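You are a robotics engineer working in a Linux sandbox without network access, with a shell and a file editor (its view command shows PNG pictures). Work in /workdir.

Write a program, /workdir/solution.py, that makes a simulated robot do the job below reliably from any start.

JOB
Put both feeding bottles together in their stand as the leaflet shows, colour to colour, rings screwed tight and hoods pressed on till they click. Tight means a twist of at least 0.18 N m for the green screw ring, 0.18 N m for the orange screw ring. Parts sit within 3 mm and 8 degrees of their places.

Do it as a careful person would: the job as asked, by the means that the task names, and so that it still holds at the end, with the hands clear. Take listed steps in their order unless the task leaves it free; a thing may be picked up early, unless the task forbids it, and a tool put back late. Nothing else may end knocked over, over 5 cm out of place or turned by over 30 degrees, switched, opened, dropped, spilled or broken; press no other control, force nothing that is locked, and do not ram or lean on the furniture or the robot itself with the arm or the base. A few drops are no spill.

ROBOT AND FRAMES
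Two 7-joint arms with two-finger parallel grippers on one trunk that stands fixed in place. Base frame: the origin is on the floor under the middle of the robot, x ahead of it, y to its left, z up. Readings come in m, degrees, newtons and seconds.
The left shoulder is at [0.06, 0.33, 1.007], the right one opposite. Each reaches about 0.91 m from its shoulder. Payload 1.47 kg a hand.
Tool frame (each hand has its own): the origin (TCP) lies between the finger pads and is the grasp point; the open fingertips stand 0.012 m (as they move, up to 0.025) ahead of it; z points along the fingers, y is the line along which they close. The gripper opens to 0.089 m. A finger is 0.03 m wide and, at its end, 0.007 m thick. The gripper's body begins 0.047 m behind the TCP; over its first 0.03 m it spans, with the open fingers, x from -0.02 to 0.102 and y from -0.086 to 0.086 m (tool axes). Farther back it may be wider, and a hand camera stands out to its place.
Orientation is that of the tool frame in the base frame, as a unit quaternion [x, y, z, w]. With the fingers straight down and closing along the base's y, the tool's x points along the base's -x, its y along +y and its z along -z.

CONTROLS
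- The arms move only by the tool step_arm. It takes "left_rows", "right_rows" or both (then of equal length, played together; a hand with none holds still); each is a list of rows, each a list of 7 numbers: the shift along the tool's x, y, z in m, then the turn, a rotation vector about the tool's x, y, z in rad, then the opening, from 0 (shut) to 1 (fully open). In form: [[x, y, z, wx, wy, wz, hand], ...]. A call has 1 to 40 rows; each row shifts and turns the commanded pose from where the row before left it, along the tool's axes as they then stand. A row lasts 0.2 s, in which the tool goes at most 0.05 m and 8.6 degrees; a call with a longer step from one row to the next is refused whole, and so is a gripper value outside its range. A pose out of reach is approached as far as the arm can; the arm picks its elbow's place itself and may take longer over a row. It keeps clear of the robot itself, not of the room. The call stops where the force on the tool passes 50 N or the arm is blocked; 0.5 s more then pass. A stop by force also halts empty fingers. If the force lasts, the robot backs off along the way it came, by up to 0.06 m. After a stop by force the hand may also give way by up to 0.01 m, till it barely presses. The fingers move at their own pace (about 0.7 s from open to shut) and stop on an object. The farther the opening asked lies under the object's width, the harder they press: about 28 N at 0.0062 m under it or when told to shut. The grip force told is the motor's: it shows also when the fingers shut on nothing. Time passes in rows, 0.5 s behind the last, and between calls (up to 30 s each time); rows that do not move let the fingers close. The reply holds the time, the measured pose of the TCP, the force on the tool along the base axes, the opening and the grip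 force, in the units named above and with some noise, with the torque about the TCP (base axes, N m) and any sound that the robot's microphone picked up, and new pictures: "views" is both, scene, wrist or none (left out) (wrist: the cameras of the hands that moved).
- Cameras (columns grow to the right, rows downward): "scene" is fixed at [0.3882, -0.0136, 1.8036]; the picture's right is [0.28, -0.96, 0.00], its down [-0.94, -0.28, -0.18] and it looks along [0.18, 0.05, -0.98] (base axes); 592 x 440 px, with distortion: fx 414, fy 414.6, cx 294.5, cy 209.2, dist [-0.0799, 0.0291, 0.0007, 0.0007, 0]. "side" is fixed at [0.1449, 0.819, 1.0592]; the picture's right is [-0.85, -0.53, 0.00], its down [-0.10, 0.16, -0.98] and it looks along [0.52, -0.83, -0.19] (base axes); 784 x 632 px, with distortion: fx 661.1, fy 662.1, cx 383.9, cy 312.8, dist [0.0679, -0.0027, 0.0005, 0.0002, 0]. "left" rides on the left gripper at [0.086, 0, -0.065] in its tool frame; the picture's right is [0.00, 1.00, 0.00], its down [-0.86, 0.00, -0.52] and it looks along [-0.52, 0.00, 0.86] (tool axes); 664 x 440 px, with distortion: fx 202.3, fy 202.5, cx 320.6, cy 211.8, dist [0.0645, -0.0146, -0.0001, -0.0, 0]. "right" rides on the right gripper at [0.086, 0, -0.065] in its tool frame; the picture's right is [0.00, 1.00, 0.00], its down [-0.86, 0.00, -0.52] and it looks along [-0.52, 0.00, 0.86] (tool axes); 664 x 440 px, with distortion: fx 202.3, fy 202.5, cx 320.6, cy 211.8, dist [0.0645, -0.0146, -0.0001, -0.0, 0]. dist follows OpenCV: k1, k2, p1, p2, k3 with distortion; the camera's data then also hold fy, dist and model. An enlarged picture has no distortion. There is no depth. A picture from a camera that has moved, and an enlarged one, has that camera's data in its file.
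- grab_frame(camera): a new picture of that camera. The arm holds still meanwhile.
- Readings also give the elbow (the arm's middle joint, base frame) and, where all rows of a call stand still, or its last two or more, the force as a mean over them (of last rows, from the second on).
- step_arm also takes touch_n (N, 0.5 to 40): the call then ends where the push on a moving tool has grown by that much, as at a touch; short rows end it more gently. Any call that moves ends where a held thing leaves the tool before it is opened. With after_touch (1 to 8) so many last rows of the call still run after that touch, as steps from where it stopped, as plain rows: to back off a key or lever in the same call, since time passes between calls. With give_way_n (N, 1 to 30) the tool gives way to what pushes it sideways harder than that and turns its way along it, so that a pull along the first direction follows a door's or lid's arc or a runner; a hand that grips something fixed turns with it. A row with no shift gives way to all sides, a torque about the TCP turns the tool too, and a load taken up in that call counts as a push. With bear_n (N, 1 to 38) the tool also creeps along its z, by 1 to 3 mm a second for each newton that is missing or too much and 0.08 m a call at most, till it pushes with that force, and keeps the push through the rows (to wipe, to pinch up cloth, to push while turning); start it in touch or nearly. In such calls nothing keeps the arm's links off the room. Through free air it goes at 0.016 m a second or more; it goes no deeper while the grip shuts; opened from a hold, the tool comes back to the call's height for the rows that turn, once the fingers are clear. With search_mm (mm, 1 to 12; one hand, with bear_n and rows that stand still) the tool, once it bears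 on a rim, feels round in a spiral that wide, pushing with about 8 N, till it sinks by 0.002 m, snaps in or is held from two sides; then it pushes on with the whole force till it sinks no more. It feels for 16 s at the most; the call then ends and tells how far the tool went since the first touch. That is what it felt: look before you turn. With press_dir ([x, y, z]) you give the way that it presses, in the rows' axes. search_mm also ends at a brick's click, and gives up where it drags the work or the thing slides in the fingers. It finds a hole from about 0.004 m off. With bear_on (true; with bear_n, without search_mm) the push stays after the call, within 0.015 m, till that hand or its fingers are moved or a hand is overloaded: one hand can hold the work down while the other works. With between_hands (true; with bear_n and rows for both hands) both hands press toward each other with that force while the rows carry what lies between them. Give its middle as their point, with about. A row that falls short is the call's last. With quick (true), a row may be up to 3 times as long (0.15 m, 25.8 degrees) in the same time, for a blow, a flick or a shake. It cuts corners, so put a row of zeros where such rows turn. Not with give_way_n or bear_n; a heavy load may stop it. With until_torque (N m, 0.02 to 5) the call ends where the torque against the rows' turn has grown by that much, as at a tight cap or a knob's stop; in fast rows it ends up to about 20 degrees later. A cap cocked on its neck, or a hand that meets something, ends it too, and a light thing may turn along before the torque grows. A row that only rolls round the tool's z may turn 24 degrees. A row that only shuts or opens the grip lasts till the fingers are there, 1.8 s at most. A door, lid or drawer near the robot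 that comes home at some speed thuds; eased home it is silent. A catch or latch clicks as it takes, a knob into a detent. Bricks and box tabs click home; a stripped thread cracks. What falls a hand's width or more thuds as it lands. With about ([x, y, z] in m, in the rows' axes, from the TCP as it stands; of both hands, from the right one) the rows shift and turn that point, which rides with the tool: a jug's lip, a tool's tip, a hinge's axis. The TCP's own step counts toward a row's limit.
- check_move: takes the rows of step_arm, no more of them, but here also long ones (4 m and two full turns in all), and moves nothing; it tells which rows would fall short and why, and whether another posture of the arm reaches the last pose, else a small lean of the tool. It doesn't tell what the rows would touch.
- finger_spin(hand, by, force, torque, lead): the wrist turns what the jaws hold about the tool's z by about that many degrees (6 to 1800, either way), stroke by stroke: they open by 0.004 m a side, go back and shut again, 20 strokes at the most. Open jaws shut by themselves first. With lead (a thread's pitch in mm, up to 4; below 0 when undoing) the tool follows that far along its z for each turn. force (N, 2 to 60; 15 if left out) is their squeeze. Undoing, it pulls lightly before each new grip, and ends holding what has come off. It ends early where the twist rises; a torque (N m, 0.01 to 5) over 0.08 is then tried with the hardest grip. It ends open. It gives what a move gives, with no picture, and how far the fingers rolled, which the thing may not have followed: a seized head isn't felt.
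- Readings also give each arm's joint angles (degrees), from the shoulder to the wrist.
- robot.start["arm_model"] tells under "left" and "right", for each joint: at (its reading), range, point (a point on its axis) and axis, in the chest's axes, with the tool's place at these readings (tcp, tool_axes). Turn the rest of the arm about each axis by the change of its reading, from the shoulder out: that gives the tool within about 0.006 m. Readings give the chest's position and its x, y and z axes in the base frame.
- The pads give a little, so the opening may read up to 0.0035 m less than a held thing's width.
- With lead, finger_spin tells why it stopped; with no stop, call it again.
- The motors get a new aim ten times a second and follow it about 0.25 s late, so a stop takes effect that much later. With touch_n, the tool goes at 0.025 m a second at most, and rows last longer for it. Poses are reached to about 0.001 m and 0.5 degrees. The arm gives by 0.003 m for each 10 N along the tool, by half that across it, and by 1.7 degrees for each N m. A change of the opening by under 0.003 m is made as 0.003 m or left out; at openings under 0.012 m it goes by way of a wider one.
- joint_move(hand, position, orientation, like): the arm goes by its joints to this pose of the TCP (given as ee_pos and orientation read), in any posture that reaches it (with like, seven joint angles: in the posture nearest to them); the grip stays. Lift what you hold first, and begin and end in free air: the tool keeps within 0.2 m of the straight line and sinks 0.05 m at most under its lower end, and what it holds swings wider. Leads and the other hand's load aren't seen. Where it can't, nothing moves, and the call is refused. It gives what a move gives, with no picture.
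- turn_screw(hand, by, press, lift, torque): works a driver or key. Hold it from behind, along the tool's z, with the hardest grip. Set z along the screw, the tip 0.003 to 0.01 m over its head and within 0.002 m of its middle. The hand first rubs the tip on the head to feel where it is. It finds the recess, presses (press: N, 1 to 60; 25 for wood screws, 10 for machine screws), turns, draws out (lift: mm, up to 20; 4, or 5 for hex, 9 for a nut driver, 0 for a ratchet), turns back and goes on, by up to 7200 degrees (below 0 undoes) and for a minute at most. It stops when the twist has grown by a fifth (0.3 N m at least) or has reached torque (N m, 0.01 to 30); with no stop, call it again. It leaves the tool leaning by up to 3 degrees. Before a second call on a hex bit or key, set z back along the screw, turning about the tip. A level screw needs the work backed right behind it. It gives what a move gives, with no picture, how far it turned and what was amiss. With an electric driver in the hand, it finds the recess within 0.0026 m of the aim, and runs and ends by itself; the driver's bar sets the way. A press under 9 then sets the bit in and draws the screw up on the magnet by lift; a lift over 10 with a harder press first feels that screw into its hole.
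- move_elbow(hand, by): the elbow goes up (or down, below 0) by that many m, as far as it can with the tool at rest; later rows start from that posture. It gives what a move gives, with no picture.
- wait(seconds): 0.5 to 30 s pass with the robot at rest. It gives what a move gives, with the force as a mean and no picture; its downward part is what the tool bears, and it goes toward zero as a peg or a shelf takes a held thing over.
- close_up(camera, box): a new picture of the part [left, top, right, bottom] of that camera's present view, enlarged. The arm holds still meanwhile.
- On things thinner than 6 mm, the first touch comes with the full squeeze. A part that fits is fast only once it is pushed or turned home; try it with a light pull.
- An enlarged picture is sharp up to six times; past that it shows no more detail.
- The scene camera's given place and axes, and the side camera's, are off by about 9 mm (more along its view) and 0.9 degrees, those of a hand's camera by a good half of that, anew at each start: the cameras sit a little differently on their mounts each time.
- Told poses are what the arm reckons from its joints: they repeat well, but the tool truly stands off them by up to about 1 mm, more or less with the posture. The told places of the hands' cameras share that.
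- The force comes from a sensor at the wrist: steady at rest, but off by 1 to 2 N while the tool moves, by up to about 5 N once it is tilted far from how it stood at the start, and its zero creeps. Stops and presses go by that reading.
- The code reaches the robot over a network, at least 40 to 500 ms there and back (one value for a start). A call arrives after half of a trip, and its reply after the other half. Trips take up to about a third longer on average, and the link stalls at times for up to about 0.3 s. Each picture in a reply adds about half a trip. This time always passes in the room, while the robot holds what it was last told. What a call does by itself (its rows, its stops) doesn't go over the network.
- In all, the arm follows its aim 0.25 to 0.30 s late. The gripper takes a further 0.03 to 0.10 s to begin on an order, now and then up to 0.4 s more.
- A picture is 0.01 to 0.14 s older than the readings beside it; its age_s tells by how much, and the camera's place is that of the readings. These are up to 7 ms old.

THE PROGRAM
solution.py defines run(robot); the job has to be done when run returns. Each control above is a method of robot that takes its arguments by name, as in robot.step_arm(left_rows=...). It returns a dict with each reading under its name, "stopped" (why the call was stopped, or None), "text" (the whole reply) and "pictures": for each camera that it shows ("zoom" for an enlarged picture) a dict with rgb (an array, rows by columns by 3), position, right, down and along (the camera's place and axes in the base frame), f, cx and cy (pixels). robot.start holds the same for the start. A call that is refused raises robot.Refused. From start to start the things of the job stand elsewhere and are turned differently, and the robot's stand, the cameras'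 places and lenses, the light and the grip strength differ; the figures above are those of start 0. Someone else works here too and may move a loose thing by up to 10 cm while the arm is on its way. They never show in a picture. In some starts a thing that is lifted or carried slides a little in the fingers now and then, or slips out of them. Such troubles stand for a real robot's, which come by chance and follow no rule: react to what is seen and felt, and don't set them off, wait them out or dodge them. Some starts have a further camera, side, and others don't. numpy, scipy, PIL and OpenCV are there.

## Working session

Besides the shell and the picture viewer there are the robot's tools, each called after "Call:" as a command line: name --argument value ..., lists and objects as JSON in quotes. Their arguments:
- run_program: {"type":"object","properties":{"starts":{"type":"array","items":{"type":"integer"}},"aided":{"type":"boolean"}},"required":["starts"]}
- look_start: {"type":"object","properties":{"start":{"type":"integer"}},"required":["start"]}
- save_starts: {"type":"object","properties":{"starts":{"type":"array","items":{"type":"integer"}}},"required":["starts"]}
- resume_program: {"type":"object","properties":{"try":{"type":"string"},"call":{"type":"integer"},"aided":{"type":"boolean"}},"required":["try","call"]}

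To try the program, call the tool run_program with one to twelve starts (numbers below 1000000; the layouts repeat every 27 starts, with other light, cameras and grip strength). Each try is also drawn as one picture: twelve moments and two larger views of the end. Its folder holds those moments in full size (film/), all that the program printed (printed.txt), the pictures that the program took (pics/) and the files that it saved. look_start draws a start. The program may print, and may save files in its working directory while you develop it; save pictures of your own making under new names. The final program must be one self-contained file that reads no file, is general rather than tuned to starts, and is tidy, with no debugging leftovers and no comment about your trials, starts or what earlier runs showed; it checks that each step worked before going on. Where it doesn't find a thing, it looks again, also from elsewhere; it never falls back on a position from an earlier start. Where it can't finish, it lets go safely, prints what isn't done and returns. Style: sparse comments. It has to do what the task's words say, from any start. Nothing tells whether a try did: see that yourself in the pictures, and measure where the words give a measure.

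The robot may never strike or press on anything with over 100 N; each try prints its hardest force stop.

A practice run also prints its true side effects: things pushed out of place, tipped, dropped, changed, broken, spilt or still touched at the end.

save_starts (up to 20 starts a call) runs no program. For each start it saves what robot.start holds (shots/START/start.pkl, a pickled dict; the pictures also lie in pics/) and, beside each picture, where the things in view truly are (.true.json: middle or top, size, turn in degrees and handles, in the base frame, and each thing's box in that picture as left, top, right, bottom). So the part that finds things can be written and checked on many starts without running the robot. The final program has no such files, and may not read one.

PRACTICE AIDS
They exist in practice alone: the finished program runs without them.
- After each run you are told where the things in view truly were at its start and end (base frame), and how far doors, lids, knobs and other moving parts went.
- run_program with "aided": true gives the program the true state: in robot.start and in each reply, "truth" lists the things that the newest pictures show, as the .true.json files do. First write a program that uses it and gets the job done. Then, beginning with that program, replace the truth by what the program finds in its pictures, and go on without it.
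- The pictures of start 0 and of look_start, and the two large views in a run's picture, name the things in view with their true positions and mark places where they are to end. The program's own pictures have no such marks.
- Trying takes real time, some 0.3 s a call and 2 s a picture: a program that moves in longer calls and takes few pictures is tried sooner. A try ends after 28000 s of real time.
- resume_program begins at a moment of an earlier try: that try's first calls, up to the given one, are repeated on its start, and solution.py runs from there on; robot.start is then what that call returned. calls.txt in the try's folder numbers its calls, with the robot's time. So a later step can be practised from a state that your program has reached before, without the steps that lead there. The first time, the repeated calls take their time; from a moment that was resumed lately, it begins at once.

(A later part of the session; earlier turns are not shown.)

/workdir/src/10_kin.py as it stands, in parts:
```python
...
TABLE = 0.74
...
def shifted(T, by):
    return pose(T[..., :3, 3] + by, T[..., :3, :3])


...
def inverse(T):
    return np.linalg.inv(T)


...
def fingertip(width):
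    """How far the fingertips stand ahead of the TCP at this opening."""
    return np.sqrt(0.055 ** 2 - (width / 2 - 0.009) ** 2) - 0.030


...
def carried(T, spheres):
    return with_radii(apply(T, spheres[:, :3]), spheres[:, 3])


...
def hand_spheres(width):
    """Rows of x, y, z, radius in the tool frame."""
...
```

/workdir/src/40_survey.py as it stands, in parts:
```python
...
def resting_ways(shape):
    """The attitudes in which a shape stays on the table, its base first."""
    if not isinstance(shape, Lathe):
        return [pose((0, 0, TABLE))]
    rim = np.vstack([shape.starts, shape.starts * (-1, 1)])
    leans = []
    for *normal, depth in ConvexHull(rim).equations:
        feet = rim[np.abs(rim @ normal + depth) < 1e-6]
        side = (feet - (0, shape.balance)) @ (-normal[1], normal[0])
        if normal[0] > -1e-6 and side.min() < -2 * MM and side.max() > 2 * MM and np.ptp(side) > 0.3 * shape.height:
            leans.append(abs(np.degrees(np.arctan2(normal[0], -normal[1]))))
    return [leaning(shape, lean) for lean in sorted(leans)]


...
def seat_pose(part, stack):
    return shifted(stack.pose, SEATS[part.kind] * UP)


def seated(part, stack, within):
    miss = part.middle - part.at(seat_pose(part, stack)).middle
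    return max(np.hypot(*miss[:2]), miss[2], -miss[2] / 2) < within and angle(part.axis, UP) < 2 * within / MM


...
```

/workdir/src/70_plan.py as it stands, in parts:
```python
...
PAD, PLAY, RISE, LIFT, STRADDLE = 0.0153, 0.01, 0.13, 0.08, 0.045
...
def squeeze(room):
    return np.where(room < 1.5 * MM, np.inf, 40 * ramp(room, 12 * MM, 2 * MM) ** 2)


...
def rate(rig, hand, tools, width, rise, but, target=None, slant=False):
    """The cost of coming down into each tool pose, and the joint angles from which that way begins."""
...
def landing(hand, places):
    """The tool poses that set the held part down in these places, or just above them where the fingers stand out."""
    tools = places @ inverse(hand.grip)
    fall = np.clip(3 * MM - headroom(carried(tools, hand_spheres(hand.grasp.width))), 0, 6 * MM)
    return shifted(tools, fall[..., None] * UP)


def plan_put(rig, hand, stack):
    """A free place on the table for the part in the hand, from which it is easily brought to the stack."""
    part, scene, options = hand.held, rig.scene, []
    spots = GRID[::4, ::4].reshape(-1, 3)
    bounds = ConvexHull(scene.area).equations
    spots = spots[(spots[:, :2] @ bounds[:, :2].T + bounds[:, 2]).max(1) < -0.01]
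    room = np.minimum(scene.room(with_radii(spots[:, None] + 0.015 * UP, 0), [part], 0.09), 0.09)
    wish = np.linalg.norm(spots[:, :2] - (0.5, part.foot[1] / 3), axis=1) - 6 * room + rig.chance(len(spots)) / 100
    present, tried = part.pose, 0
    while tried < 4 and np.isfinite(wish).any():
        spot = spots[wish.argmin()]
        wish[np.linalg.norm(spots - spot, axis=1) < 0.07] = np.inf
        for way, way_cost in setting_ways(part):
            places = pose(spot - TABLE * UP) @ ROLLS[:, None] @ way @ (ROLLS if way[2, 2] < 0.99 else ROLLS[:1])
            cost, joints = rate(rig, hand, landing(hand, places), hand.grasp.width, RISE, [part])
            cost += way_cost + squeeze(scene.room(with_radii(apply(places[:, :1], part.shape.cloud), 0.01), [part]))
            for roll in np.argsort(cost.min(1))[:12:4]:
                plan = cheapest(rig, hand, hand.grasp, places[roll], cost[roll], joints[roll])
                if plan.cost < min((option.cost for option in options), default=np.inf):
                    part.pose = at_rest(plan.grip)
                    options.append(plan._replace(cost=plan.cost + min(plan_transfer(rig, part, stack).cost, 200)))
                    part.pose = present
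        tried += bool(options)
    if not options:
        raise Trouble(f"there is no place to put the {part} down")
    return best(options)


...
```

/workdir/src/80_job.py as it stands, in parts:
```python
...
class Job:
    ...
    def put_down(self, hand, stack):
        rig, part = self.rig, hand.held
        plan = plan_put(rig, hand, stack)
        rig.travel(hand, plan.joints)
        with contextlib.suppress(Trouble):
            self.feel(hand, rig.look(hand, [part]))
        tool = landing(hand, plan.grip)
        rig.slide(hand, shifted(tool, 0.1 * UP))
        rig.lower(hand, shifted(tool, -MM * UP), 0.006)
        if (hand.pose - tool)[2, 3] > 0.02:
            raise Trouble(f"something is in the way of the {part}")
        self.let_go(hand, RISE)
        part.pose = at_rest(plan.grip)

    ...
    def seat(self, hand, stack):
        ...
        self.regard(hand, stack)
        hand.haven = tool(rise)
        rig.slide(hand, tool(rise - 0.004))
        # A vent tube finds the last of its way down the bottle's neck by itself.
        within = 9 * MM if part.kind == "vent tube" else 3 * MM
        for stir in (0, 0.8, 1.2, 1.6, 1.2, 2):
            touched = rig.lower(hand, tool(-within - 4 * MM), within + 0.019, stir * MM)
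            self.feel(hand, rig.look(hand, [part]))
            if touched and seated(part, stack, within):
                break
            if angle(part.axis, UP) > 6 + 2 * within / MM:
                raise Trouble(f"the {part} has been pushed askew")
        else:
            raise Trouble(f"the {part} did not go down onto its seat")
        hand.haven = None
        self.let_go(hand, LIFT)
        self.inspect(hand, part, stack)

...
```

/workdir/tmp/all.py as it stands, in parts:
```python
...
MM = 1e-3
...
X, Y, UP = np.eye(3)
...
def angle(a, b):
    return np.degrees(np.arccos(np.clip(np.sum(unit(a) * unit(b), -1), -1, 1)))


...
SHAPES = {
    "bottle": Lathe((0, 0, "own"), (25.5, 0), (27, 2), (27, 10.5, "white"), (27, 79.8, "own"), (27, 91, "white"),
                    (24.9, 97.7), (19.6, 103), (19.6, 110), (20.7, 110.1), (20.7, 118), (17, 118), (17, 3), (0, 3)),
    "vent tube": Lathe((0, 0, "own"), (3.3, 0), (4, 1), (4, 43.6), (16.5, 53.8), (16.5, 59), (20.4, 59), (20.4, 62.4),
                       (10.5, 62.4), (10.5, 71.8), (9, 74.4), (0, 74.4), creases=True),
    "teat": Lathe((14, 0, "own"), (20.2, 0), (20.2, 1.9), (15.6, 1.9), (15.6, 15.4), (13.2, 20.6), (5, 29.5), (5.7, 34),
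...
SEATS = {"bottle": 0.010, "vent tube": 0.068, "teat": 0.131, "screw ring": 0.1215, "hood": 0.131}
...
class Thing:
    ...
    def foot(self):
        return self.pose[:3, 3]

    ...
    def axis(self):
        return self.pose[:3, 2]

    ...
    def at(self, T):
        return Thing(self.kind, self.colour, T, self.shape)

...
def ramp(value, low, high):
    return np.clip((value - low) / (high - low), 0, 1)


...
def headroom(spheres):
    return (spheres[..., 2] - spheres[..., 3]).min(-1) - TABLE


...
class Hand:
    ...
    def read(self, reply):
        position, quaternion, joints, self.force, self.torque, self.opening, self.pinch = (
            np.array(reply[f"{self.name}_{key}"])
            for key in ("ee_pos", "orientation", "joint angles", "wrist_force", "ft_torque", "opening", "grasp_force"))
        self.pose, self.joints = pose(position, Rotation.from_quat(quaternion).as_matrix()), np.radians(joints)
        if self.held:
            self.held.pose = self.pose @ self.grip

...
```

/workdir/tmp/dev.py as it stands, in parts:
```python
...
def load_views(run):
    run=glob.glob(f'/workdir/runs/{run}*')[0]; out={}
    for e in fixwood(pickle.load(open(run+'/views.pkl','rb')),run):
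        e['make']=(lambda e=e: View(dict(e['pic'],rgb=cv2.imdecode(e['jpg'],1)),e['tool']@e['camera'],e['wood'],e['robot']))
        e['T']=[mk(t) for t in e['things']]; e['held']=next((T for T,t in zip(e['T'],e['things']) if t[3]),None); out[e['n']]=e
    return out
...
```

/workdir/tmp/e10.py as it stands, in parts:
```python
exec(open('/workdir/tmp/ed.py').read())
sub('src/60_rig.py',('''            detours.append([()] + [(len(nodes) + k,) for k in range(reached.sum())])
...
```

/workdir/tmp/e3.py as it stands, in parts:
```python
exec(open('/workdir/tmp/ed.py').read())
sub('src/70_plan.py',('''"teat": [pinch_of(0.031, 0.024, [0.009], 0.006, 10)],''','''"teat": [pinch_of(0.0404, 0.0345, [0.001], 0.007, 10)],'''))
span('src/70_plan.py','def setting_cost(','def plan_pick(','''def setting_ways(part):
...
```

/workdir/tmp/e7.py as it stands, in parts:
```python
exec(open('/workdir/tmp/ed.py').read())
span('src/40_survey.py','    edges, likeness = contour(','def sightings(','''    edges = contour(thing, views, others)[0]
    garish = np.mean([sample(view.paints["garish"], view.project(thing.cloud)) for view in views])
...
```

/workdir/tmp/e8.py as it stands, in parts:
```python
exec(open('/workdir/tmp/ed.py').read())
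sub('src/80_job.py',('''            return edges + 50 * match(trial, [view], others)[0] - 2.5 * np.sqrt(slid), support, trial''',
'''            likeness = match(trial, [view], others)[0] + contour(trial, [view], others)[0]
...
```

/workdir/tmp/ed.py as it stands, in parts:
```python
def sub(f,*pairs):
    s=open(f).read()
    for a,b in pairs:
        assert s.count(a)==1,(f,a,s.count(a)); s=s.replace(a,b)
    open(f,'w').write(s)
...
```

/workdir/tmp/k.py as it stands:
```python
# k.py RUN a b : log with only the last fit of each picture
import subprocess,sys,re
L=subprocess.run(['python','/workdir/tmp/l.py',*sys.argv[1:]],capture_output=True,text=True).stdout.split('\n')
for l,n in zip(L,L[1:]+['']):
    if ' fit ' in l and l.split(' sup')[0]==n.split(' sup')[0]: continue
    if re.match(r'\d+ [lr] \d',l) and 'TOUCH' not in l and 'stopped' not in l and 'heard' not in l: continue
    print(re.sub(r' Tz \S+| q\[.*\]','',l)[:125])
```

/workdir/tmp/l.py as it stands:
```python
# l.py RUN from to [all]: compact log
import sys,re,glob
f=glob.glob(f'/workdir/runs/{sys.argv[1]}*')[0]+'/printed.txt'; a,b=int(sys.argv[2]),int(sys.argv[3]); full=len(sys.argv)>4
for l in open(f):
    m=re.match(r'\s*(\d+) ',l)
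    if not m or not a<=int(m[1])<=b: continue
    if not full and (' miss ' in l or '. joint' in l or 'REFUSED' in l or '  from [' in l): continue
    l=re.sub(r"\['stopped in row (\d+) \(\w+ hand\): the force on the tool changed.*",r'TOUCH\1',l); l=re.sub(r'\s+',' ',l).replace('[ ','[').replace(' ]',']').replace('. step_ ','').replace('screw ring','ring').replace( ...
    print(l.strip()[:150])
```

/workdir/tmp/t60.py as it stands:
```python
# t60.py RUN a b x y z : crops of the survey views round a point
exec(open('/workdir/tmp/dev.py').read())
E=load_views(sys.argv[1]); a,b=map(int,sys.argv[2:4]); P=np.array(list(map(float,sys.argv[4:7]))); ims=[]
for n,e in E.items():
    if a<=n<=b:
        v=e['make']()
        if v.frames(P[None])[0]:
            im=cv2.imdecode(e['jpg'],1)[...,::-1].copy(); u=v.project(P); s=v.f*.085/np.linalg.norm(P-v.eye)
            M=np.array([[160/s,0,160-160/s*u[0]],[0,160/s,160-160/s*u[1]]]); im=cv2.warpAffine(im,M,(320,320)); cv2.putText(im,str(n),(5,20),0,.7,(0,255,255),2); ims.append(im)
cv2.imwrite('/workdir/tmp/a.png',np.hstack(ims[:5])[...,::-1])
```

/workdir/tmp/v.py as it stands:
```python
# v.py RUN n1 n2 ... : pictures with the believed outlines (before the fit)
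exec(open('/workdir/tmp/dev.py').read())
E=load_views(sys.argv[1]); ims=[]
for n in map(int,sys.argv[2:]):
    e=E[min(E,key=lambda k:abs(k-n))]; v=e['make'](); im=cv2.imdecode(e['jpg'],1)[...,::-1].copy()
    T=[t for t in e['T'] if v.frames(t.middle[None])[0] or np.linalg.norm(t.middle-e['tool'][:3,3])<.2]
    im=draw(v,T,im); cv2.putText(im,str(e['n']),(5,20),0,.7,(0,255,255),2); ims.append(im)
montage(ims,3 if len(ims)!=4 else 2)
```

View /workdir/tmp/a.png

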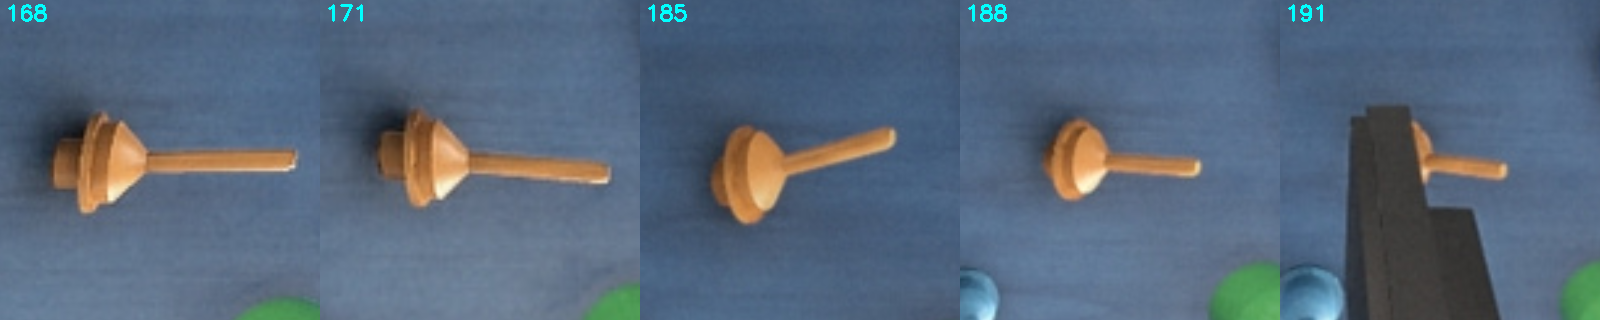

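```bash
cd /workdir && sed -i 's/np.hstack(ims\[:5\])\[...,::-1\]/np.hstack(ims[:5])/' tmp/t60.py; echo == 135; python tmp/k.py 030_start135 178 240 | grep -v "^2[0-9][0-9] [a-z]* [a-z]* \[" | head -40; echo == 137; python tmp/k.py 030_start137 92 150 | head -40
```

```text
== 135
181 fit vent sup 0.96 n 137 mv [-0.1 0. -1.3] 0.9
181 > seat right orange stack
186 !! TROUBLE stopped (right hand): the held thing left the tool; the commanded pose is now the measured one
186 > recover
186 > survey
226 vent [623. -74. 752.]
226 teat [552. -140. 761.]
226 teat [567. 70. 761.]
226 > add vent tube orange stack
226 > pick right tilt 90 cost 41 w21 vent
230 fit vent sup 0.90 n 167 mv [4.7 1.5 1.8] 1.6
232 fit vent sup 0.91 n 148 mv [-0.3 -0.3 0.1] 0.2
239 fit vent sup 0.48 n 83 mv [-0. -0. -0.1] 0.4
239 > seat right orange stack

== 137
97 r 4 [419.3 -290.9 918.4] F [0. 0.1 -0.1] op 49.3 2.1 ['heard: thud']
98 fit orange bottle sup 0.41 n 218 mv [-0.1 0.1 0.1] 0.1
98 > seat right orange stack
99 !! TROUBLE stopped (right hand): the held thing left the tool; the commanded pose is now the measured one
99 > recover
100 > survey
140 white rack [671. 139. 774.]
140 white plate [604. -68. 744.]
140 orange bottle [421. -290. 799.]
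140 vent [561. 205. 754.]
140 vent [672. 217. 756.]
140 teat [566. 103. 761.]
140 teat [706. -25. 761.]
140 green ring [487. 131. 751.]
140 orange ring [613. -302. 751.]
140 green hood [598. -388. 765.]
140 orange hood [403. 34. 765.]
140 green stack [603. -21. 804.]
140 orange stack [606. -114. 757.]
140 > add bottle orange stack
140 > pick right tilt 0 cost 0 w54 orange bottle
144 fit orange bottle sup 0.98 n 250 mv [-1.5 0.1 0.] 0.0
146 fit orange bottle sup 0.98 n 246 mv [-0.2 0.1 0.] 0.0
```

```bash
cd /workdir && echo == 136; python tmp/k.py 030_start136 535 645
```

```text
== 136
535 fit orange hood sup 0.95 n 101 mv [-0.2 -0.6 -0.] 0.0
537 fit orange hood sup 1.00 n 99 mv [-0.3 0.1 -0.] 0.0
544 fit orange hood sup 0.95 n 91 mv [-0.4 -0. -0.2] 0.2
544 > seat left orange stack
548 fit orange hood sup 0.76 n 68 mv [-0.5 0.3 0.3] 3.9
548 fit orange stack sup 0.92 n 276 mv [-0.1 -0. 0.] 0.0
551 fit orange hood sup 1.00 n 67 mv [0.1 -0. 0.2] 0.5
551 fit orange stack sup 0.92 n 234 mv [0. -0.3 0.] 0.0
553 l 32 [654.5 92.1 890.9] F [-0.5 -0.9 0.7] op 54.7 15.3 TOUCH25
554 fit orange hood sup 1.00 n 67 mv [-0. -0. -0.] 0.4
555 l 37 [655.5 92. 890.6] F [-1.3 -0.4 3.2] op 54.7 15.1 TOUCH13
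556 fit orange hood sup 0.99 n 67 mv [0. 0. 0.] 0.1
557 l 37 [655.4 92.2 890.6] F [-0.7 -0.4 1.3] op 54.7 15.5 TOUCH11
558 fit orange hood sup 0.97 n 67 mv [-0.1 -0. -0.1] 0.3
559 l 38 [657.4 92.8 891.2] F [-1.3 -0.7 3.3] op 54.7 14.9 TOUCH12
560 fit orange hood sup 1.00 n 67 mv [-0.1 -0. -0.1] 0.2
561 l 39 [656.7 92. 891.5] F [-0.7 -0.6 0.9] op 54.7 14.6 TOUCH13
562 fit orange hood sup 1.00 n 67 mv [-0.1 -0. -0.1] 0.2
563 l 40 [657.5 92. 891.6] F [-0.9 -0.4 2.5] op 54.7 15.1 TOUCH12
564 fit orange hood sup 1.00 n 67 mv [0. -0. -0.1] 0.1
564 !! TROUBLE the orange hood did not go down onto its seat
564 > recover
566 > add hood orange stack
566 > seat left orange stack
569 fit orange hood sup 1.00 n 67 mv [-0.1 -0.1 0.] 0.2
569 fit orange stack sup 0.92 n 270 mv [-0.5 -1.4 0.] 0.0
572 fit orange hood sup 1.00 n 67 mv [0. 0.1 0.1] 0.1
572 fit orange stack sup 0.93 n 230 mv [0.1 0.1 0.] 0.0
574 l 32 [655. 89.2 891.] F [-0.6 -0.9 0.8] op 54.7 15.0 TOUCH25
575 fit orange hood sup 0.99 n 67 mv [0. -0.1 -0.3] 0.6
576 l 36 [654.7 89.6 890.5] F [-0.6 -0.8 2.4] op 54.7 15.0 TOUCH14
577 fit orange hood sup 1.00 n 67 mv [-0. -0. -0.] 0.2
578 l 36 [654.7 89.3 890.8] F [-0.4 -0.6 1.3] op 54.7 14.9 TOUCH11
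579 fit orange hood sup 1.00 n 67 mv [0. -0. 0.] 0.1
580 l 38 [655.8 90.4 891.7] F [-0.8 -1.2 2.8] op 54.7 15.2 TOUCH11
581 fit orange hood sup 1.00 n 67 mv [-0. -0. -0.] 0.1
582 l 40 [655.9 90.5 891.7] F [-0.6 -0.7 1.4] op 54.7 15.1 TOUCH11
583 fit orange hood sup 1.00 n 67 mv [0. 0. 0.] 0.0
584 l 40 [654. 91.3 891.2] F [-0.5 -1. 2.5] op 54.7 15.2 TOUCH17
585 fit orange hood sup 1.00 n 67 mv [0. 0. 0.] 0.1
585 !! TROUBLE the orange hood did not go down onto its seat
585 > recover
587 > add hood orange stack
587 > put_down left orange stack
587 !! TROUBLE there is no place to put the orange hood down
587 > recover
588 > add hood orange stack
588 > seat left orange stack
591 fit orange hood sup 1.00 n 67 mv [-0. -0.1 0.] 0.2
591 fit orange stack sup 0.93 n 273 mv [0.3 0.1 0.] 0.0
594 fit orange hood sup 1.00 n 67 mv [-0. -0. -0.] 0.0
594 fit orange stack sup 0.95 n 235 mv [0.1 0.1 0.] 0.0
596 l 32 [655.8 90. 891.7] F [-0.4 -0.8 0.7] op 54.7 14.9 TOUCH25
597 fit orange hood sup 0.99 n 67 mv [0. 0.1 -0.] 0.2
598 l 38 [654.6 89.3 891.2] F [-0.3 -0.1 2.4] op 54.7 15.1 TOUCH15
599 fit orange hood sup 0.99 n 67 mv [-0. -0. 0.] 0.3
600 l 38 [655.4 90.1 891.] F [-0.7 -0.5 1.3] op 54.7 15.5 TOUCH11
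601 fit orange hood sup 0.99 n 67 mv [-0. -0. -0.] 0.3
602 l 39 [656.4 90.3 891.7] F [-0.8 -0.9 2.4] op 54.7 14.9 TOUCH11
603 fit orange hood sup 1.00 n 67 mv [0. 0. -0.] 0.5
604 l 40 [656.4 90.2 891.8] F [-0.6 -0.8 1.1] op 54.7 14.4 TOUCH12
605 fit orange hood sup 1.00 n 67 mv [0. 0. -0.] 0.2
606 l 40 [655.5 91.3 891.2] F [-0.3 -0.6 0.8] op 54.7 15.4 TOUCH18
607 fit orange hood sup 0.99 n 67 mv [-0. -0.1 0.] 0.7
607 !! TROUBLE the orange hood did not go down onto its seat
607 > recover
609 > survey
609 > put_down left green stack
609 !! TROUBLE there is no place to put the orange hood down
609 > recover
610 > add hood orange stack
610 > put_down left orange stack
610 !! TROUBLE there is no place to put the orange hood down
610 > recover
611 > add hood orange stack
611 > seat left orange stack
614 fit orange hood sup 0.99 n 67 mv [-0.1 0.1 0.2] 0.9
614 fit orange stack sup 0.92 n 272 mv [0.6 -0.4 0.] 0.0
617 fit orange hood sup 0.99 n 67 mv [0. 0. -0.] 0.0
617 fit orange stack sup 0.95 n 233 mv [-0.1 -0. 0.] 0.0
619 l 32 [656.5 89.7 889.4] F [-0.4 -0.7 0.6] op 54.7 15.3 TOUCH26
620 fit orange hood sup 1.00 n 67 mv [-0. 0.1 0.] 0.1
623 > inspect left orange hood orange stack
624 fit orange hood sup 0.96 n 100 mv [0.7 0.1 -0.3] 0.8
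624 > press orange stack
624 > reach left tilt 0 cost 0 w13 orange stack
628 fit orange stack sup 0.98 n 255 mv [-0.1 1. -0.] 0.0
632 l 22 [656.3 91.1 946.3] F [-0.6 -0.7 0.8] op 12.7 0.1 TOUCH21
642 l 1 [656.1 90.8 945.] F [-2.2 -0.2 21.2] op 13.2 0.0 ['heard: snap']
643 > recover
645 > recover
```

```bash
cd /workdir && python tmp/l.py 030_start136 530 556 all | cut -c1-150; python - <<'E'
import sys
exec(open('/workdir/tmp/dev.py').read())
E=load_views('030_start136')
for n,e in E.items():
    if n>500:
        for t in e['T']:
            if t.kind=='hood' and np.linalg.norm(t.middle-e['tool'][:3,3])<.05: print(n,t,(t.foot/MM).round(1),'axis',np.degrees(t.axis[:2]).round(1),'tool',(e['tool'][:3,3]/MM).round(1),'tilt %.0f'%angle(e['tool'][:3,2],-UP),[ (s.foot[:2]/MM).round(1) for s in e['T'] if s.kind=='stack' and s.colour==t.colour])
E
python tmp/v.py 030_start136 544 548 551 554 620 624
```

```text
530 l 1 [662.4 183.7 944.8] F [-2.8 -0.2 15.7] Tz 0.00 op 13.2 0.1 ['heard: snap']
531 l 11 [661.8 182.9 984.8] F [-0.6 -0.6 -0.3] Tz -0.01 op 13.2 0.1
531 miss [-0.6 -0.8 0.] 0.41
531 > add hood orange stack
531 > pick left tilt 0 cost 0 w55 q[-4, 1, 0, 128, 0, 51, -4] orange hood
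532 l 2 [661.9 182.9 984.6] F [-0.6 -0.7 -0.3] Tz -0.01 op 64.8 0.1
533 . joint l [506.4 363.2 896.] F [-0.7 -0.6 0.] Tz 0.00 op 64.8 0.1 dq 8
535 fit orange hood sup 0.95 n 101 mv [-0.2 -0.6 -0.] 0.0
536 l 15 [506.6 362.6 821.4] F [-0.5 -0.6 0.1] Tz 0.00 op 64.8 0.0
536 miss [0.5 -0.3 -0.4] 0.20
537 fit orange hood sup 1.00 n 99 mv [-0.3 0.1 -0.] 0.0
538 l 1 [505.7 362.2 821.7] F [-0.5 -0.7 0.2] Tz 0.00 op 64.8 0.1
539 l 19 [505.4 363.7 765.8] F [-0.9 -0.6 0.2] Tz 0.00 op 64.8 0.1
539 miss [-0.4 0.7 -0.] 0.20
540 l 2 [505.4 363.7 765.8] F [-0.7 -0.4 0.2] Tz 0.00 op 55.2 16.4
541 l 2 [505.4 363.7 765.8] F [-0.9 -0.4 0.1] Tz -0.01 op 55.2 16.4
542 l 10 [505.6 363.7 811.] F [-0.7 -0.4 -0.4] Tz 0.00 op 55.2 16.4
542 miss [-0. 0.5 0.2] 0.11
543 l 4 [505. 363.2 866.3] F [-0.7 -0.5 -0.3] Tz -0.01 op 55.2 17.1
543 miss [-0.6 -0. 0.5] 0.11
544 fit orange hood sup 0.93 n 91 mv [-0.4 -0. -0.2] 0.3
544 fit orange hood sup 0.95 n 91 mv [-0.4 -0. -0.2] 0.2
544 > seat left orange stack
545 . joint l [543.9 136.1 1017.3] F [-0.4 -0.5 -0.3] Tz 0.00 op 54.7 15.6 dq 6
546 . joint l [655.7 92.8 976.9] F [-0.9 -0.6 -0.2] Tz -0.01 op 54.7 15.4 dq 0
548 fit orange hood sup 0.57 n 91 mv [0.7 -0.2 -0.1] 0.1
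548 fit orange hood sup 0.60 n 84 mv [1. -0.2 2.1] 0.2
548 fit orange hood sup 1.00 n 66 mv [1.8 -0.5 1.9] 11.3
548 fit orange hood sup 1.00 n 68 mv [0.3 -0.1 0.9] 2.1
548 fit orange hood sup 0.73 n 60 mv [-0.3 0.2 0.8] 1.5
548 fit orange hood sup 0.72 n 83 mv [0.7 -0.1 -0.2] 0.9
548 fit orange hood sup 0.82 n 65 mv [0.4 -0.1 0.5] 0.3
548 fit orange hood sup 0.63 n 90 mv [0.4 0. 0.4] 2.4
548 fit orange hood sup 0.79 n 73 mv [0.1 0.1 0.4] 0.3
548 fit orange hood sup 0.68 n 77 mv [-0.2 0.1 -0.1] 1.1
548 fit orange hood sup 0.76 n 68 mv [-0.5 0.3 0.3] 3.9
548 fit orange stack sup 0.92 n 276 mv [-0.1 -0. 0.] 0.0
549 l 1 [654.6 92.8 976.9] F [-0.8 -0.4 -0.2] Tz 0.01 op 54.7 15.5
550 l 2 [655. 92.4 942.3] F [-0.6 -0.8 0.4] Tz 0.00 op 54.7 15.1
551 fit orange hood sup 1.00 n 67 mv [0.1 -0. 0.2] 0.3
551 fit orange hood sup 1.00 n 67 mv [0.1 -0. 0.2] 0.5
551 fit orange stack sup 0.92 n 234 mv [0. -0.3 0.] 0.0
552 l 1 [654.7 92.5 937.2] F [-0.8 -0.7 -0.1] Tz 0.00 op 54.7 14.7
553 l 32 [654.5 92.1 890.9] F [-0.5 -0.9 0.7] Tz 0.00 op 54.7 15.3 TOUCH25
554 fit orange hood sup 1.00 n 67 mv [0. -0. 0.] 0.2
554 fit orange hood sup 1.00 n 67 mv [-0. -0. -0.] 0.4
555 l 37 [655.5 92. 890.6] F [-1.3 -0.4 3.2] Tz 0.00 op 54.7 15.1 TOUCH13
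556 fit orange hood sup 1.00 n 67 mv [0. 0. 0.] 0.2
556 fit orange hood sup 0.99 n 67 mv [0. 0. 0.] 0.1
503 green hood [662.4 180.9 951.6] axis [-0.1 -0.1] tool [662.4 180.9 978.2] tilt 0 [array([662., 182.])]
506 green hood [661.9 182.7 926.5] axis [-0.1  0. ] tool [662.3 182.7 953.3] tilt 0 [array([661.6, 183.1])]
509 green hood [661.8 182.9 865. ] axis [ 0.2 -0.1] tool [662.1 182.9 891.7] tilt 0 [array([661.5, 183.2])]
511 green hood [661.2 182.9 871.9] axis [ 0.3 -0.1] tool [661.  183.1 892.5] tilt 3 [array([661.5, 183.2])]
544 orange hood [505.7 363.2 840.5] axis [0.1 0.1] tool [505.4 363.3 866.3] tilt 0 [array([655.5,  92.5])]
548 orange hood [656.   92.7 951.3] axis [-0.  -0.1] tool [656.   92.7 977.3] tilt 0 [array([655.5,  92.5])]
551 orange hood [655.9  92.  926.4] axis [-0.2  0. ] tool [655.   92.2 942.6] tilt 1 [array([655.4,  92.4])]
554 orange hood [655.6  91.7 875.5] axis [ 0. -0.] tool [654.7  91.9 891.5] tilt 1 [array([655.4,  92.1])]
556 orange hood [656.6  91.6 875. ] axis [ 0.2 -0.4] tool [655.7  91.8 891.1] tilt 0 [array([655.4,  92.1])]
558 orange hood [656.8  91.9 875.1] axis [ 0.  -0.1] tool [655.8  92.1 891. ] tilt 1 [array([655.4,  92.1])]
560 orange hood [658.7  92.2 875.6] axis [ 0.1 -0.2] tool [657.7  92.4 891.6] tilt 1 [array([655.4,  92.1])]
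562 orange hood [658.   91.4 875.6] axis [-0.3  0. ] tool [656.9  91.7 891.6] tilt 1 [array([655.4,  92.1])]
564 orange hood [658.6  91.8 875.9] axis [ 0.1 -0. ] tool [657.7  92.  891.9] tilt 1 [array([655.4,  92.1])]
569 orange hood [655.7  92.2 951.2] axis [-0.  -0.1] tool [655.2  91.3 967.2] tilt 1 [array([655.4,  92.1])]
572 orange hood [655.1  91.1 924.7] axis [0.2 0. ] tool [654.7  90.3 940.7] tilt 1 [array([654.9,  90.7])]
575 orange hood [655.8  89.8 875.5] axis [0.2 0.1] tool [655.4  89.  891.4] tilt 1 [array([655. ,  90.8])]
577 orange hood [655.6  90.2 874.4] axis [-0.7  0.2] tool [654.9  89.5 890.6] tilt 1 [array([655. ,  90.8])]
579 orange hood [655.9  89.9 874.8] axis [-0.2  0. ] tool [655.4  89.1 891. ] tilt 1 [array([655. ,  90.8])]
581 orange hood [656.6  91.  875.7] axis [0. 0.] tool [656.1  90.2 892. ] tilt 0 [array([655. ,  90.8])]
583 orange hood [656.9  91.1 875.9] axis [0.  0.1] tool [656.4  90.3 892.1] tilt 0 [array([655. ,  90.8])]
585 orange hood [654.9  91.9 875.2] axis [-0.2  0.2] tool [654.3  91.2 891.4] tilt 1 [array([655. ,  90.8])]
591 orange hood [655.   91.  951.8] axis [ 0.2 -0. ] tool [654.7  90.1 968. ] tilt 1 [array([655. ,  90.8])]
594 orange hood [656.   90.5 926.3] axis [0.  0.1] tool [655.7  89.7 942.4] tilt 0 [array([655.3,  90.9])]
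597 orange hood [656.6  90.3 875.7] axis [0.1 0.1] tool [656.3  89.6 891.9] tilt 0 [array([655.5,  90.9])]
599 orange hood [655.2  89.9 874.9] axis [-0.2 -0.1] tool [654.8  88.9 891.1] tilt 1 [array([655.5,  90.9])]
601 orange hood [656.3  90.6 875. ] axis [-0.3  0.3] tool [655.9  89.7 891.2] tilt 1 [array([655.5,  90.9])]
603 orange hood [657.2  91.3 875.6] axis [0.3 0.2] tool [656.9  90.4 891.8] tilt 0 [array([655.5,  90.9])]
605 orange hood [657.1  91.2 875.7] axis [-0.  -0.1] tool [656.8  90.3 892. ] tilt 0 [array([655.5,  90.9])]
607 orange hood [656.1  92.  875.1] axis [0.  0.1] tool [655.8  91.1 891.3] tilt 0 [array([655.5,  90.9])]
614 orange hood [655.3  90.5 950.4] axis [-0.1  0.1] tool [655.5  89.6 966.7] tilt 0 [array([655.5,  90.9])]
617 orange hood [656.2  90.2 925. ] axis [0.2 0. ] tool [656.5  89.3 941. ] tilt 1 [array([656. ,  90.6])]
620 orange hood [656.8  90.6 873.3] axis [-0.2 -0.2] tool [656.9  89.6 889.3] tilt 1 [array([655.9,  90.5])]
```

View /workdir/tmp/a.png

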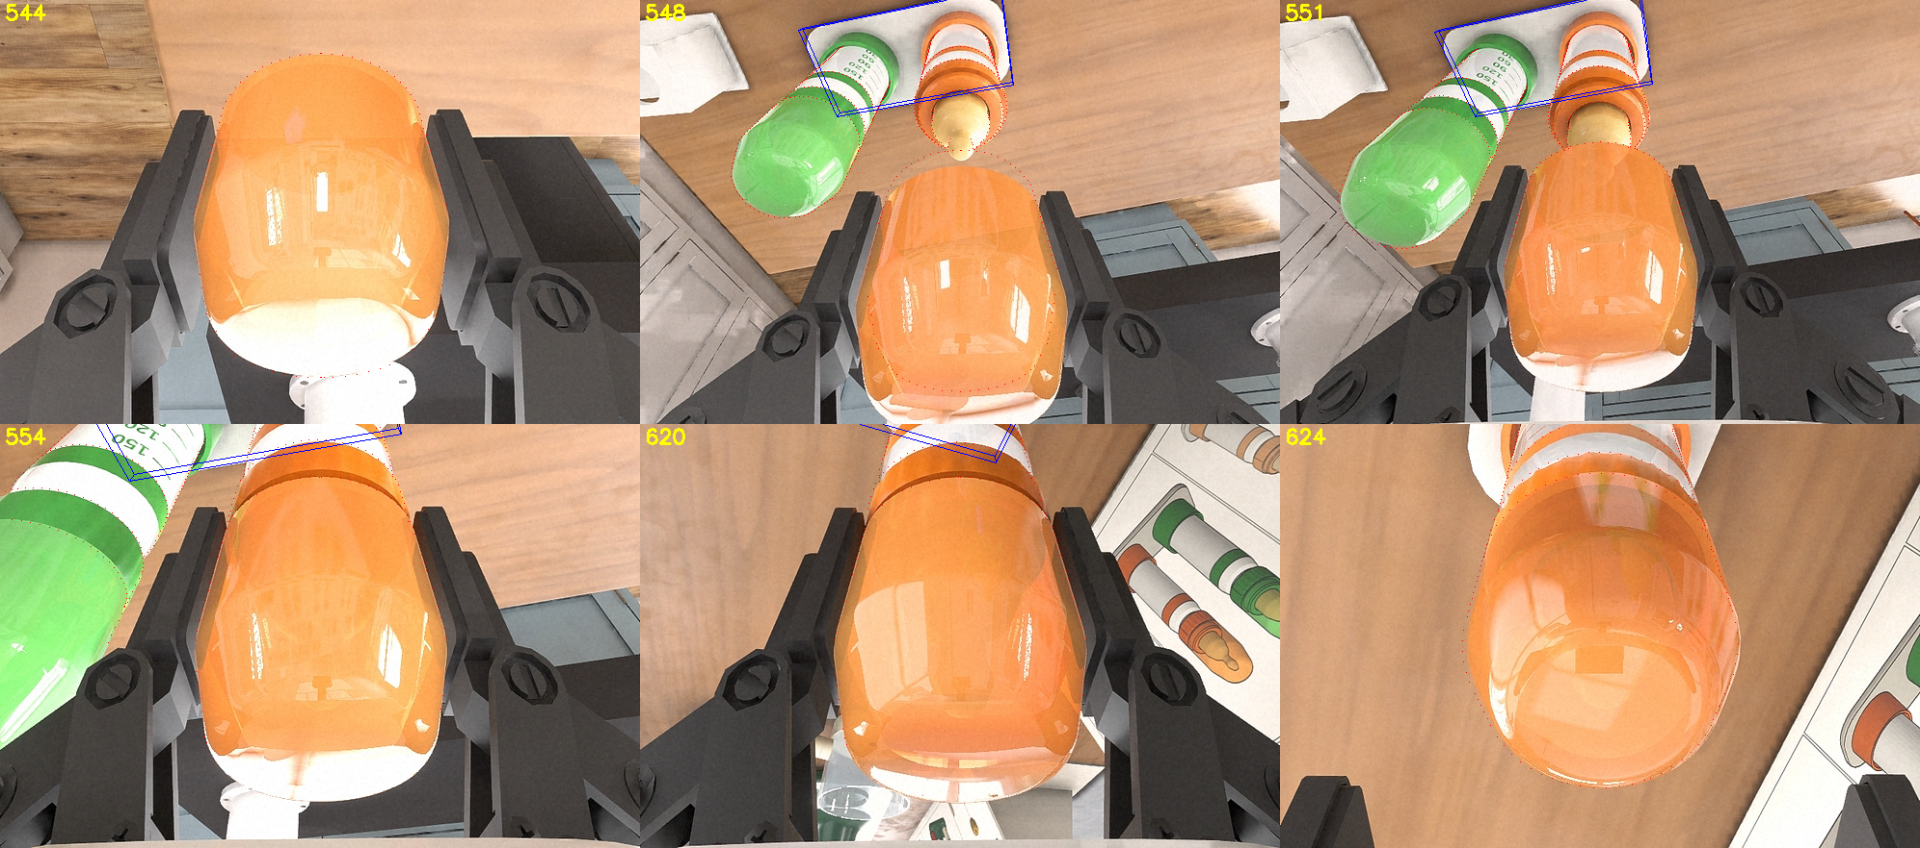

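```bash
cd /workdir && echo == 139; python tmp/l.py 030_start139 192 215 | cut -c1-170; python tmp/l.py 030_start139 322 345 | cut -c1-150; echo == 137; python tmp/l.py 030_start137 90 99 all | cut -c1-150
```

```text
== 139
192 fit vent sup 0.85 n 26 mv [0. 0. -0.1] 0.1
192 fit vent sup 0.78 n 35 mv [0.5 -2.1 -1.4] 5.1
192 fit vent sup 0.61 n 36 mv [0. -0.2 -1.3] 5.6
192 fit vent sup 0.80 n 35 mv [-0.3 0.3 0.4] 0.3
192 fit vent sup 0.61 n 31 mv [0. -0.1 0.1] 0.2
192 fit vent sup 0.71 n 31 mv [0. -0.1 0.] 0.2
192 fit vent sup 0.66 n 37 mv [-0.3 0. 0.4] 0.1
192 fit vent sup 0.75 n 32 mv [-0. 0. -0.] 0.1
192 fit vent sup 0.61 n 28 mv [0.1 -0.1 0.2] 0.2
192 fit vent sup 0.72 n 32 mv [-0. 0. -0.] 0.3
192 fit vent sup 0.75 n 24 mv [-0.1 -0. -0.] 0.1
193 l 1 [470. 159. 874.3] F [0. 0. -0.1] Tz 0.00 op 7.0 28.0
194 l 31 [469.5 158.6 775.6] F [-0.5 -0.3 0.7] Tz 0.01 op 7.0 27.5 TOUCH31
195 l 2 [469.5 158.6 775.5] F [-0.5 -0.4 0.3] Tz 0.01 op 19.2 0.1
196 l 3 [469.2 159.4 820.9] F [-0.5 -0.3 0.1] Tz 0.00 op 19.2 0.1
197 l 6 [469.5 158.9 905.6] F [-0.7 -0.3 -0.1] Tz 0.00 op 19.2 0.1
197 > pick left tilt -10 cost 18 w21 q[49, 58, -7, 54, -29, 123, 144] vent
198 l 2 [469.7 158.8 905.5] F [-0.6 -0.3 -0.4] Tz 0.00 op 31.1 0.0
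202 fit vent sup 0.36 n 187 mv [1.4 -0.9 -0.4] 0.9
202 fit vent sup 0.86 n 167 mv [-0.2 -0.5 1.3] 1.6
203 l 17 [501.1 90.6 821.7] F [0. -0.3 -0.5] Tz -0.01 op 31.1 0.1 ['left hand out of reach, approached as far as the arm can: row 17 (row 17: the arm 
203 !! TROUBLE the left hand fell short
203 > recover
204 l 15 [499. 92.7 916.6] F [0.3 -0.6 -0.1] Tz 0.01 op 31.1 0.2 ['left hand out of reach, approached as far as the arm can: row 11 (row 11: the arm i
204 > add vent tube orange stack
204 > pick left tilt 90 cost 22 w21 q[25, 1, 0, 130, 17, 37, -53] vent
205 l 2 [499. 92.8 916.6] F [0.2 -0.6 -0.3] Tz 0.00 op 31.1 0.0
210 fit vent sup 0.93 n 182 mv [0.6 1.4 0.6] 0.6
211 l 17 [498.2 104.5 824.9] F [-0.3 -0.2 0.2] Tz 0.01 op 31.1 0.0
212 fit vent sup 0.95 n 148 mv [-0. -0.2 -1.1] 0.1
213 l 1 [498.2 104.4 824.1] F [-0.4 -0.2 0.4] Tz 0.02 op 31.1 0.1
214 l 16 [499. 104. 777.6] F [-0.7 -0.2 0.2] Tz 0.03 op 31.1 0.1
215 l 2 [499.3 104.2 778.9] F [-0.5 -0.3 1.6] Tz 0.03 op 20.4 25.5
322 fit green ring sup 0.95 n 98 mv [-0.1 -0. -0.] 1.0
322 fit green ring sup 0.95 n 98 mv [-0.1 -0. -0.] 1.0
323 l 2 [632.7 95.1 890.2] F [-0.1 -0.2 0.9] Tz 0.00 op 66.2 0.0
324 l 4 [632.2 95.3 935.2] F [-0.1 -0.1 0.3] Tz 0.00 op 66.2 0.2
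325 l 3 [632. 95.2 970.8] F [0. -0.1 0.5] Tz 0.01 op 66.2 0.0
325 > inspect left green ring green stack
326 fit green ring sup 0.93 n 142 mv [-0.3 -0.3 0.5] 0.9
326 > add ring orange stack
326 > pick left tilt 15 cost 8 w55 q[50, 47, 0, 65, -1, 53, 5] orange ring
327 l 2 [632. 95.2 970.6] F [-0.3 0. 0.3] Tz 0.01 op 63.6 0.0
330 fit orange ring sup 0.91 n 174 mv [-0.2 0.7 0.] 0.0
331 l 18 [535.6 -226.1 812.5] F [-0.1 0.1 0.8] Tz 0.00 op 63.6 0.0
332 fit orange ring sup 0.78 n 165 mv [-0.5 0.4 0.] 0.0
332 fit orange ring sup 0.82 n 165 mv [-0.5 0.2 0.] 0.0
333 l 1 [535.6 -226.1 812.8] F [-0.2 0.3 0.8] Tz -0.01 op 63.6 0.1
334 l 16 [535.7 -225.7 767.6] F [-0.3 0.3 0.8] Tz 0.00 op 63.6 0.1
335 l 2 [535.7 -225.7 767.7] F [-0.3 0.4 0.8] Tz 0.00 op 45.5 0.1
335 !! TROUBLE the fingers did not close on the orange ring
335 > recover
336 l 9 [535.4 -226.4 812.] F [-0.6 -0.3 0.6] Tz 0.01 op 45.5 0.0
337 l 16 [535.1 -226.8 966.1] F [-0.8 -0.1 0.2] Tz 0.01 op 45.5 0.1
337 > add ring orange stack
337 > pick left tilt 15 cost 9 w55 q[47, 48, 1, 62, 7, 57, -30] orange ring
338 l 2 [535.2 -226.7 966.] F [-0.5 0. 0.5] Tz 0.01 op 64.4 0.1
341 fit orange ring sup 0.00 n 175 mv [0. -0.1 0.] 0.0
341 fit orange ring sup 0.00 n 174 mv [-0.1 0.2 0.] 0.0
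341 !! TROUBLE the orange ring is not where it was
341 > recover
342 l 7 [535.3 -225.7 962.7] F [-0.5 -0.3 0.4] Tz 0.01 op 64.4 0.2
342 > survey
== 137
90 r 12 [420. -290.9 889.4] F [-0.3 0.5 0.1] Tz 0.01 op 65.6 0.1
90 miss [-0.4 0.1 -0.2] 0.26
91 fit orange bottle sup 0.99 n 245 mv [-0.6 0.2 0.] 0.0
92 r 1 [420. -290.9 889.6] F [-0.3 0.3 0.2] Tz 0.01 op 65.6 0.0
93 r 24 [419.7 -291. 818.] F [-0.1 -0.2 -0.2] Tz 0.01 op 65.6 0.1
93 miss [-0.1 -0.2 0.] 0.28
94 r 2 [419.6 -290.9 818.1] F [0.2 0.1 -0.2] Tz 0.01 op 53.9 22.6
95 r 2 [419.6 -290.9 818.1] F [0.1 -0.1 -0.3] Tz 0.01 op 53.9 21.6
96 r 10 [419.5 -290.9 863.2] F [-0.2 0.4 -0.9] Tz 0.00 op 53.9 21.8
96 miss [-0.2 -0. 0.2] 0.28
97 r 4 [419.3 -290.9 918.4] F [0. 0.1 -0.1] Tz 0.00 op 49.3 2.1 ['heard: thud']
97 miss [-0.4 -0. 0.4] 0.28
98 fit orange bottle sup 0.45 n 152 mv [-0.3 0.1 0.] 1.1
98 fit orange bottle sup 0.51 n 148 mv [-0.3 0.2 1.6] 0.3
98 fit orange bottle sup 0.27 n 218 mv [-0.7 -0.2 -0.6] 1.5
98 fit orange bottle sup 0.45 n 224 mv [-0.4 0. 0.3] 0.2
98 fit orange bottle sup 0.62 n 142 mv [-0. 0.1 0.] 0.8
98 fit orange bottle sup 0.43 n 218 mv [-0.2 -0.1 -0.2] 0.2
98 fit orange bottle sup 0.63 n 145 mv [-0.3 0. 0.2] 0.2
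98 fit orange bottle sup 0.44 n 218 mv [-0. 0.2 -0.2] 0.1
98 fit orange bottle sup 0.52 n 142 mv [-0.2 0.1 -0.1] 0.2
98 fit orange bottle sup 0.42 n 221 mv [-0.2 0.1 0.] 0.1
98 fit orange bottle sup 0.41 n 218 mv [-0.1 0.1 0.1] 0.1
98 > seat right orange stack
99 . joint r [419.4 -290.9 918.] F [-0.2 0.1 -0.2] Tz 0.01 op 45.1 0.0 dq 56 ['stopped (right hand): the held thing left the tool; the commanded pose 
99 !! TROUBLE stopped (right hand): the held thing left the tool; the commanded pose is now the measured one
99 > recover
```

```bash
cd /workdir && cat > tmp/e.py <<'E'
exec(open('/workdir/tmp/ed.py').read())
sub('src/40_survey.py',('np.ptp(side) > 0.3 * shape.height','np.ptp(side) > 0.2 * shape.height'),
('''def seated(part, stack, within):
    miss = part.middle - part.at(seat_pose(part, stack)).middle
    return max(np.hypot(*miss[:2]), miss[2], -miss[2] / 2) < within''','''def seated(part, stack, within, fall=0):
    miss = part.middle - part.at(seat_pose(part, stack)).middle
    return max(np.hypot(*miss[:2]), miss[2] - fall, -miss[2] / 2) < within'''))
sub('src/80_job.py',('''            if touched and seated(part, stack, within):
''','''            # Fingertips that stand out under a hood land on the ring, and the hood drops the rest of the way.
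            fall = part.foot[2] - TABLE - headroom(carried(hand.pose, hand_spheres(hand.opening)))
            if touched and seated(part, stack, within, max(fall, 0) if part.kind == "hood" else 0):
'''),
('tool = landing(hand, plan.grip)','tool = landing(hand, plan.grip)[0]'))
sub('src/70_plan.py',('''    """The tool poses that set the held part down in these places, or just above them where the fingers stand out."""
    tools = places @ inverse(hand.grip)
    fall = np.clip(3 * MM - headroom(carried(tools, hand_spheres(hand.grasp.width))), 0, 6 * MM)
    return shifted(tools, fall[..., None] * UP)
''','''    """The tool poses that set the held part down in these places, and how far it falls where the fingers stand out."""
    tools = places @ inverse(hand.grip)
    fall = np.clip(3 * MM - headroom(carried(tools, hand_spheres(hand.grasp.width))), 0, 16 * MM)
    return shifted(tools, fall[..., None] * UP), fall
'''),
('''            cost, joints = rate(rig, hand, landing(hand, places), hand.grasp.width, RISE, [part])
            cost += way_cost + squeeze(''','''            tools, fall = landing(hand, places)
            cost, joints = rate(rig, hand, tools, hand.grasp.width, RISE, [part])
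            cost += way_cost + 100 * ramp(fall, 6 * MM, 16 * MM)
            cost += squeeze('''))
E
python tmp/e.py && ./build.sh && grep -n "def hand_spheres" -B3 -A28 src/10_kin.py && python - <<'E'
exec(open('/workdir/tmp/dev.py').read())
for k in SEATS: print(k,[round(angle(w[:3,2],UP)) for w in resting_ways(SHAPES[k])])
S=hand_spheres(.0547); print((S[:,2]+S[:,3]).max(),fingertip(.0547))
E
time python tmp/t52.py 26 vent
```

```text
1859 solution.py
114-TRUNK = np.vstack([lattice([0.06], (-0.33, 0.33), (0.7, 0.8, 0.9), 0.08), lattice([0], [0], (0.05, 0.35), 0.22)])
115-
116-
117:def hand_spheres(width):
118-    """Rows of x, y, z, radius in the tool frame."""
119-    w, tip = width / 2 / MM, fingertip(width) / MM
120-    swing = np.arcsin((w - 9) / 55)
121-    knuckle = np.array([35 + 56 * np.sin(swing + 0.56), -91 + 56 * np.cos(swing + 0.56)])
122-    root, joint = np.array([35, -91]), np.array([w + 11, tip - 46])
123-    links = [a + s * (b - a) for a, b in ((root, knuckle), (joint, knuckle)) for s in (0.3, 0.6, 0.85)]
124-    side = np.vstack([
125-        lattice((-12.8, -6.4, 0, 6.4, 12.8), [w + 3.2], tip - np.array([3.2, 11, 19, 28, 37]), 3.2),
126-        lattice((-4.5, 4.5), [w + 10], tip - np.array([12, 20, 28, 36]), 3.6),
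127-        lattice((-7, 7), [joint[0]], [joint[1], joint[1] - 9], 8),
128-        [(0, y, z, 10) for y, z in links]])
129-    body = np.vstack([
130-        lattice((-14, 0, 14), (-41, -21, 0, 21, 41), [-58], 12),
131-        lattice((-11, 11), (-34, 0, 34), [-78], 19),
132-        lattice((-9, 9), (-27, 0, 27), (-104, -130), 27),
133-        lattice([-47], (-10, 10), (-90, -107), 13),
134-        lattice([89], [0], [-73], 22),
135-        [(45, 0, -111, 9), (58, 0, -102, 9), (71, 0, -92, 9)]])
136-    return np.vstack([side, side * (1, -1, 1, 1), body]) * MM
137-
138-
139-class Arm:
140-    """Kinematics of one arm, for whole batches of joint angles (radians)."""
141-
142-    POSTURE = np.array([0, 0.05, 1, 0, 0.15, 0, 0.1])
143-
144-    def __init__(self, start, hand):
145-        model = start["arm_model"][hand]
bottle [0, 90, 180]
vent tube [74, 134, 180]
teat [0, 113]
screw ring [0, 90, 180]
hood [0, 90, 112, 180]
0.021848601716921937 0.021848601716921934
vent tube [74, 134, 180]
  134 0 T - | F r w41 t135 c1 | -> 74 c30 | T l w21 t-20 c17
  134 120 T - | F r w41 t135 c2 | -> 74 c30 | T l w21 t-20 c17
  134 240 T - | F l w41 t135 c2 | -> 74 c29 | T l w21 t90 c19
  180 0 T - | F r w8 t135 c8 | -> 74 c36 | T r w21 t80 c20
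real	1m56.431s
user	1m53.859s
sys	0m0.258s
```

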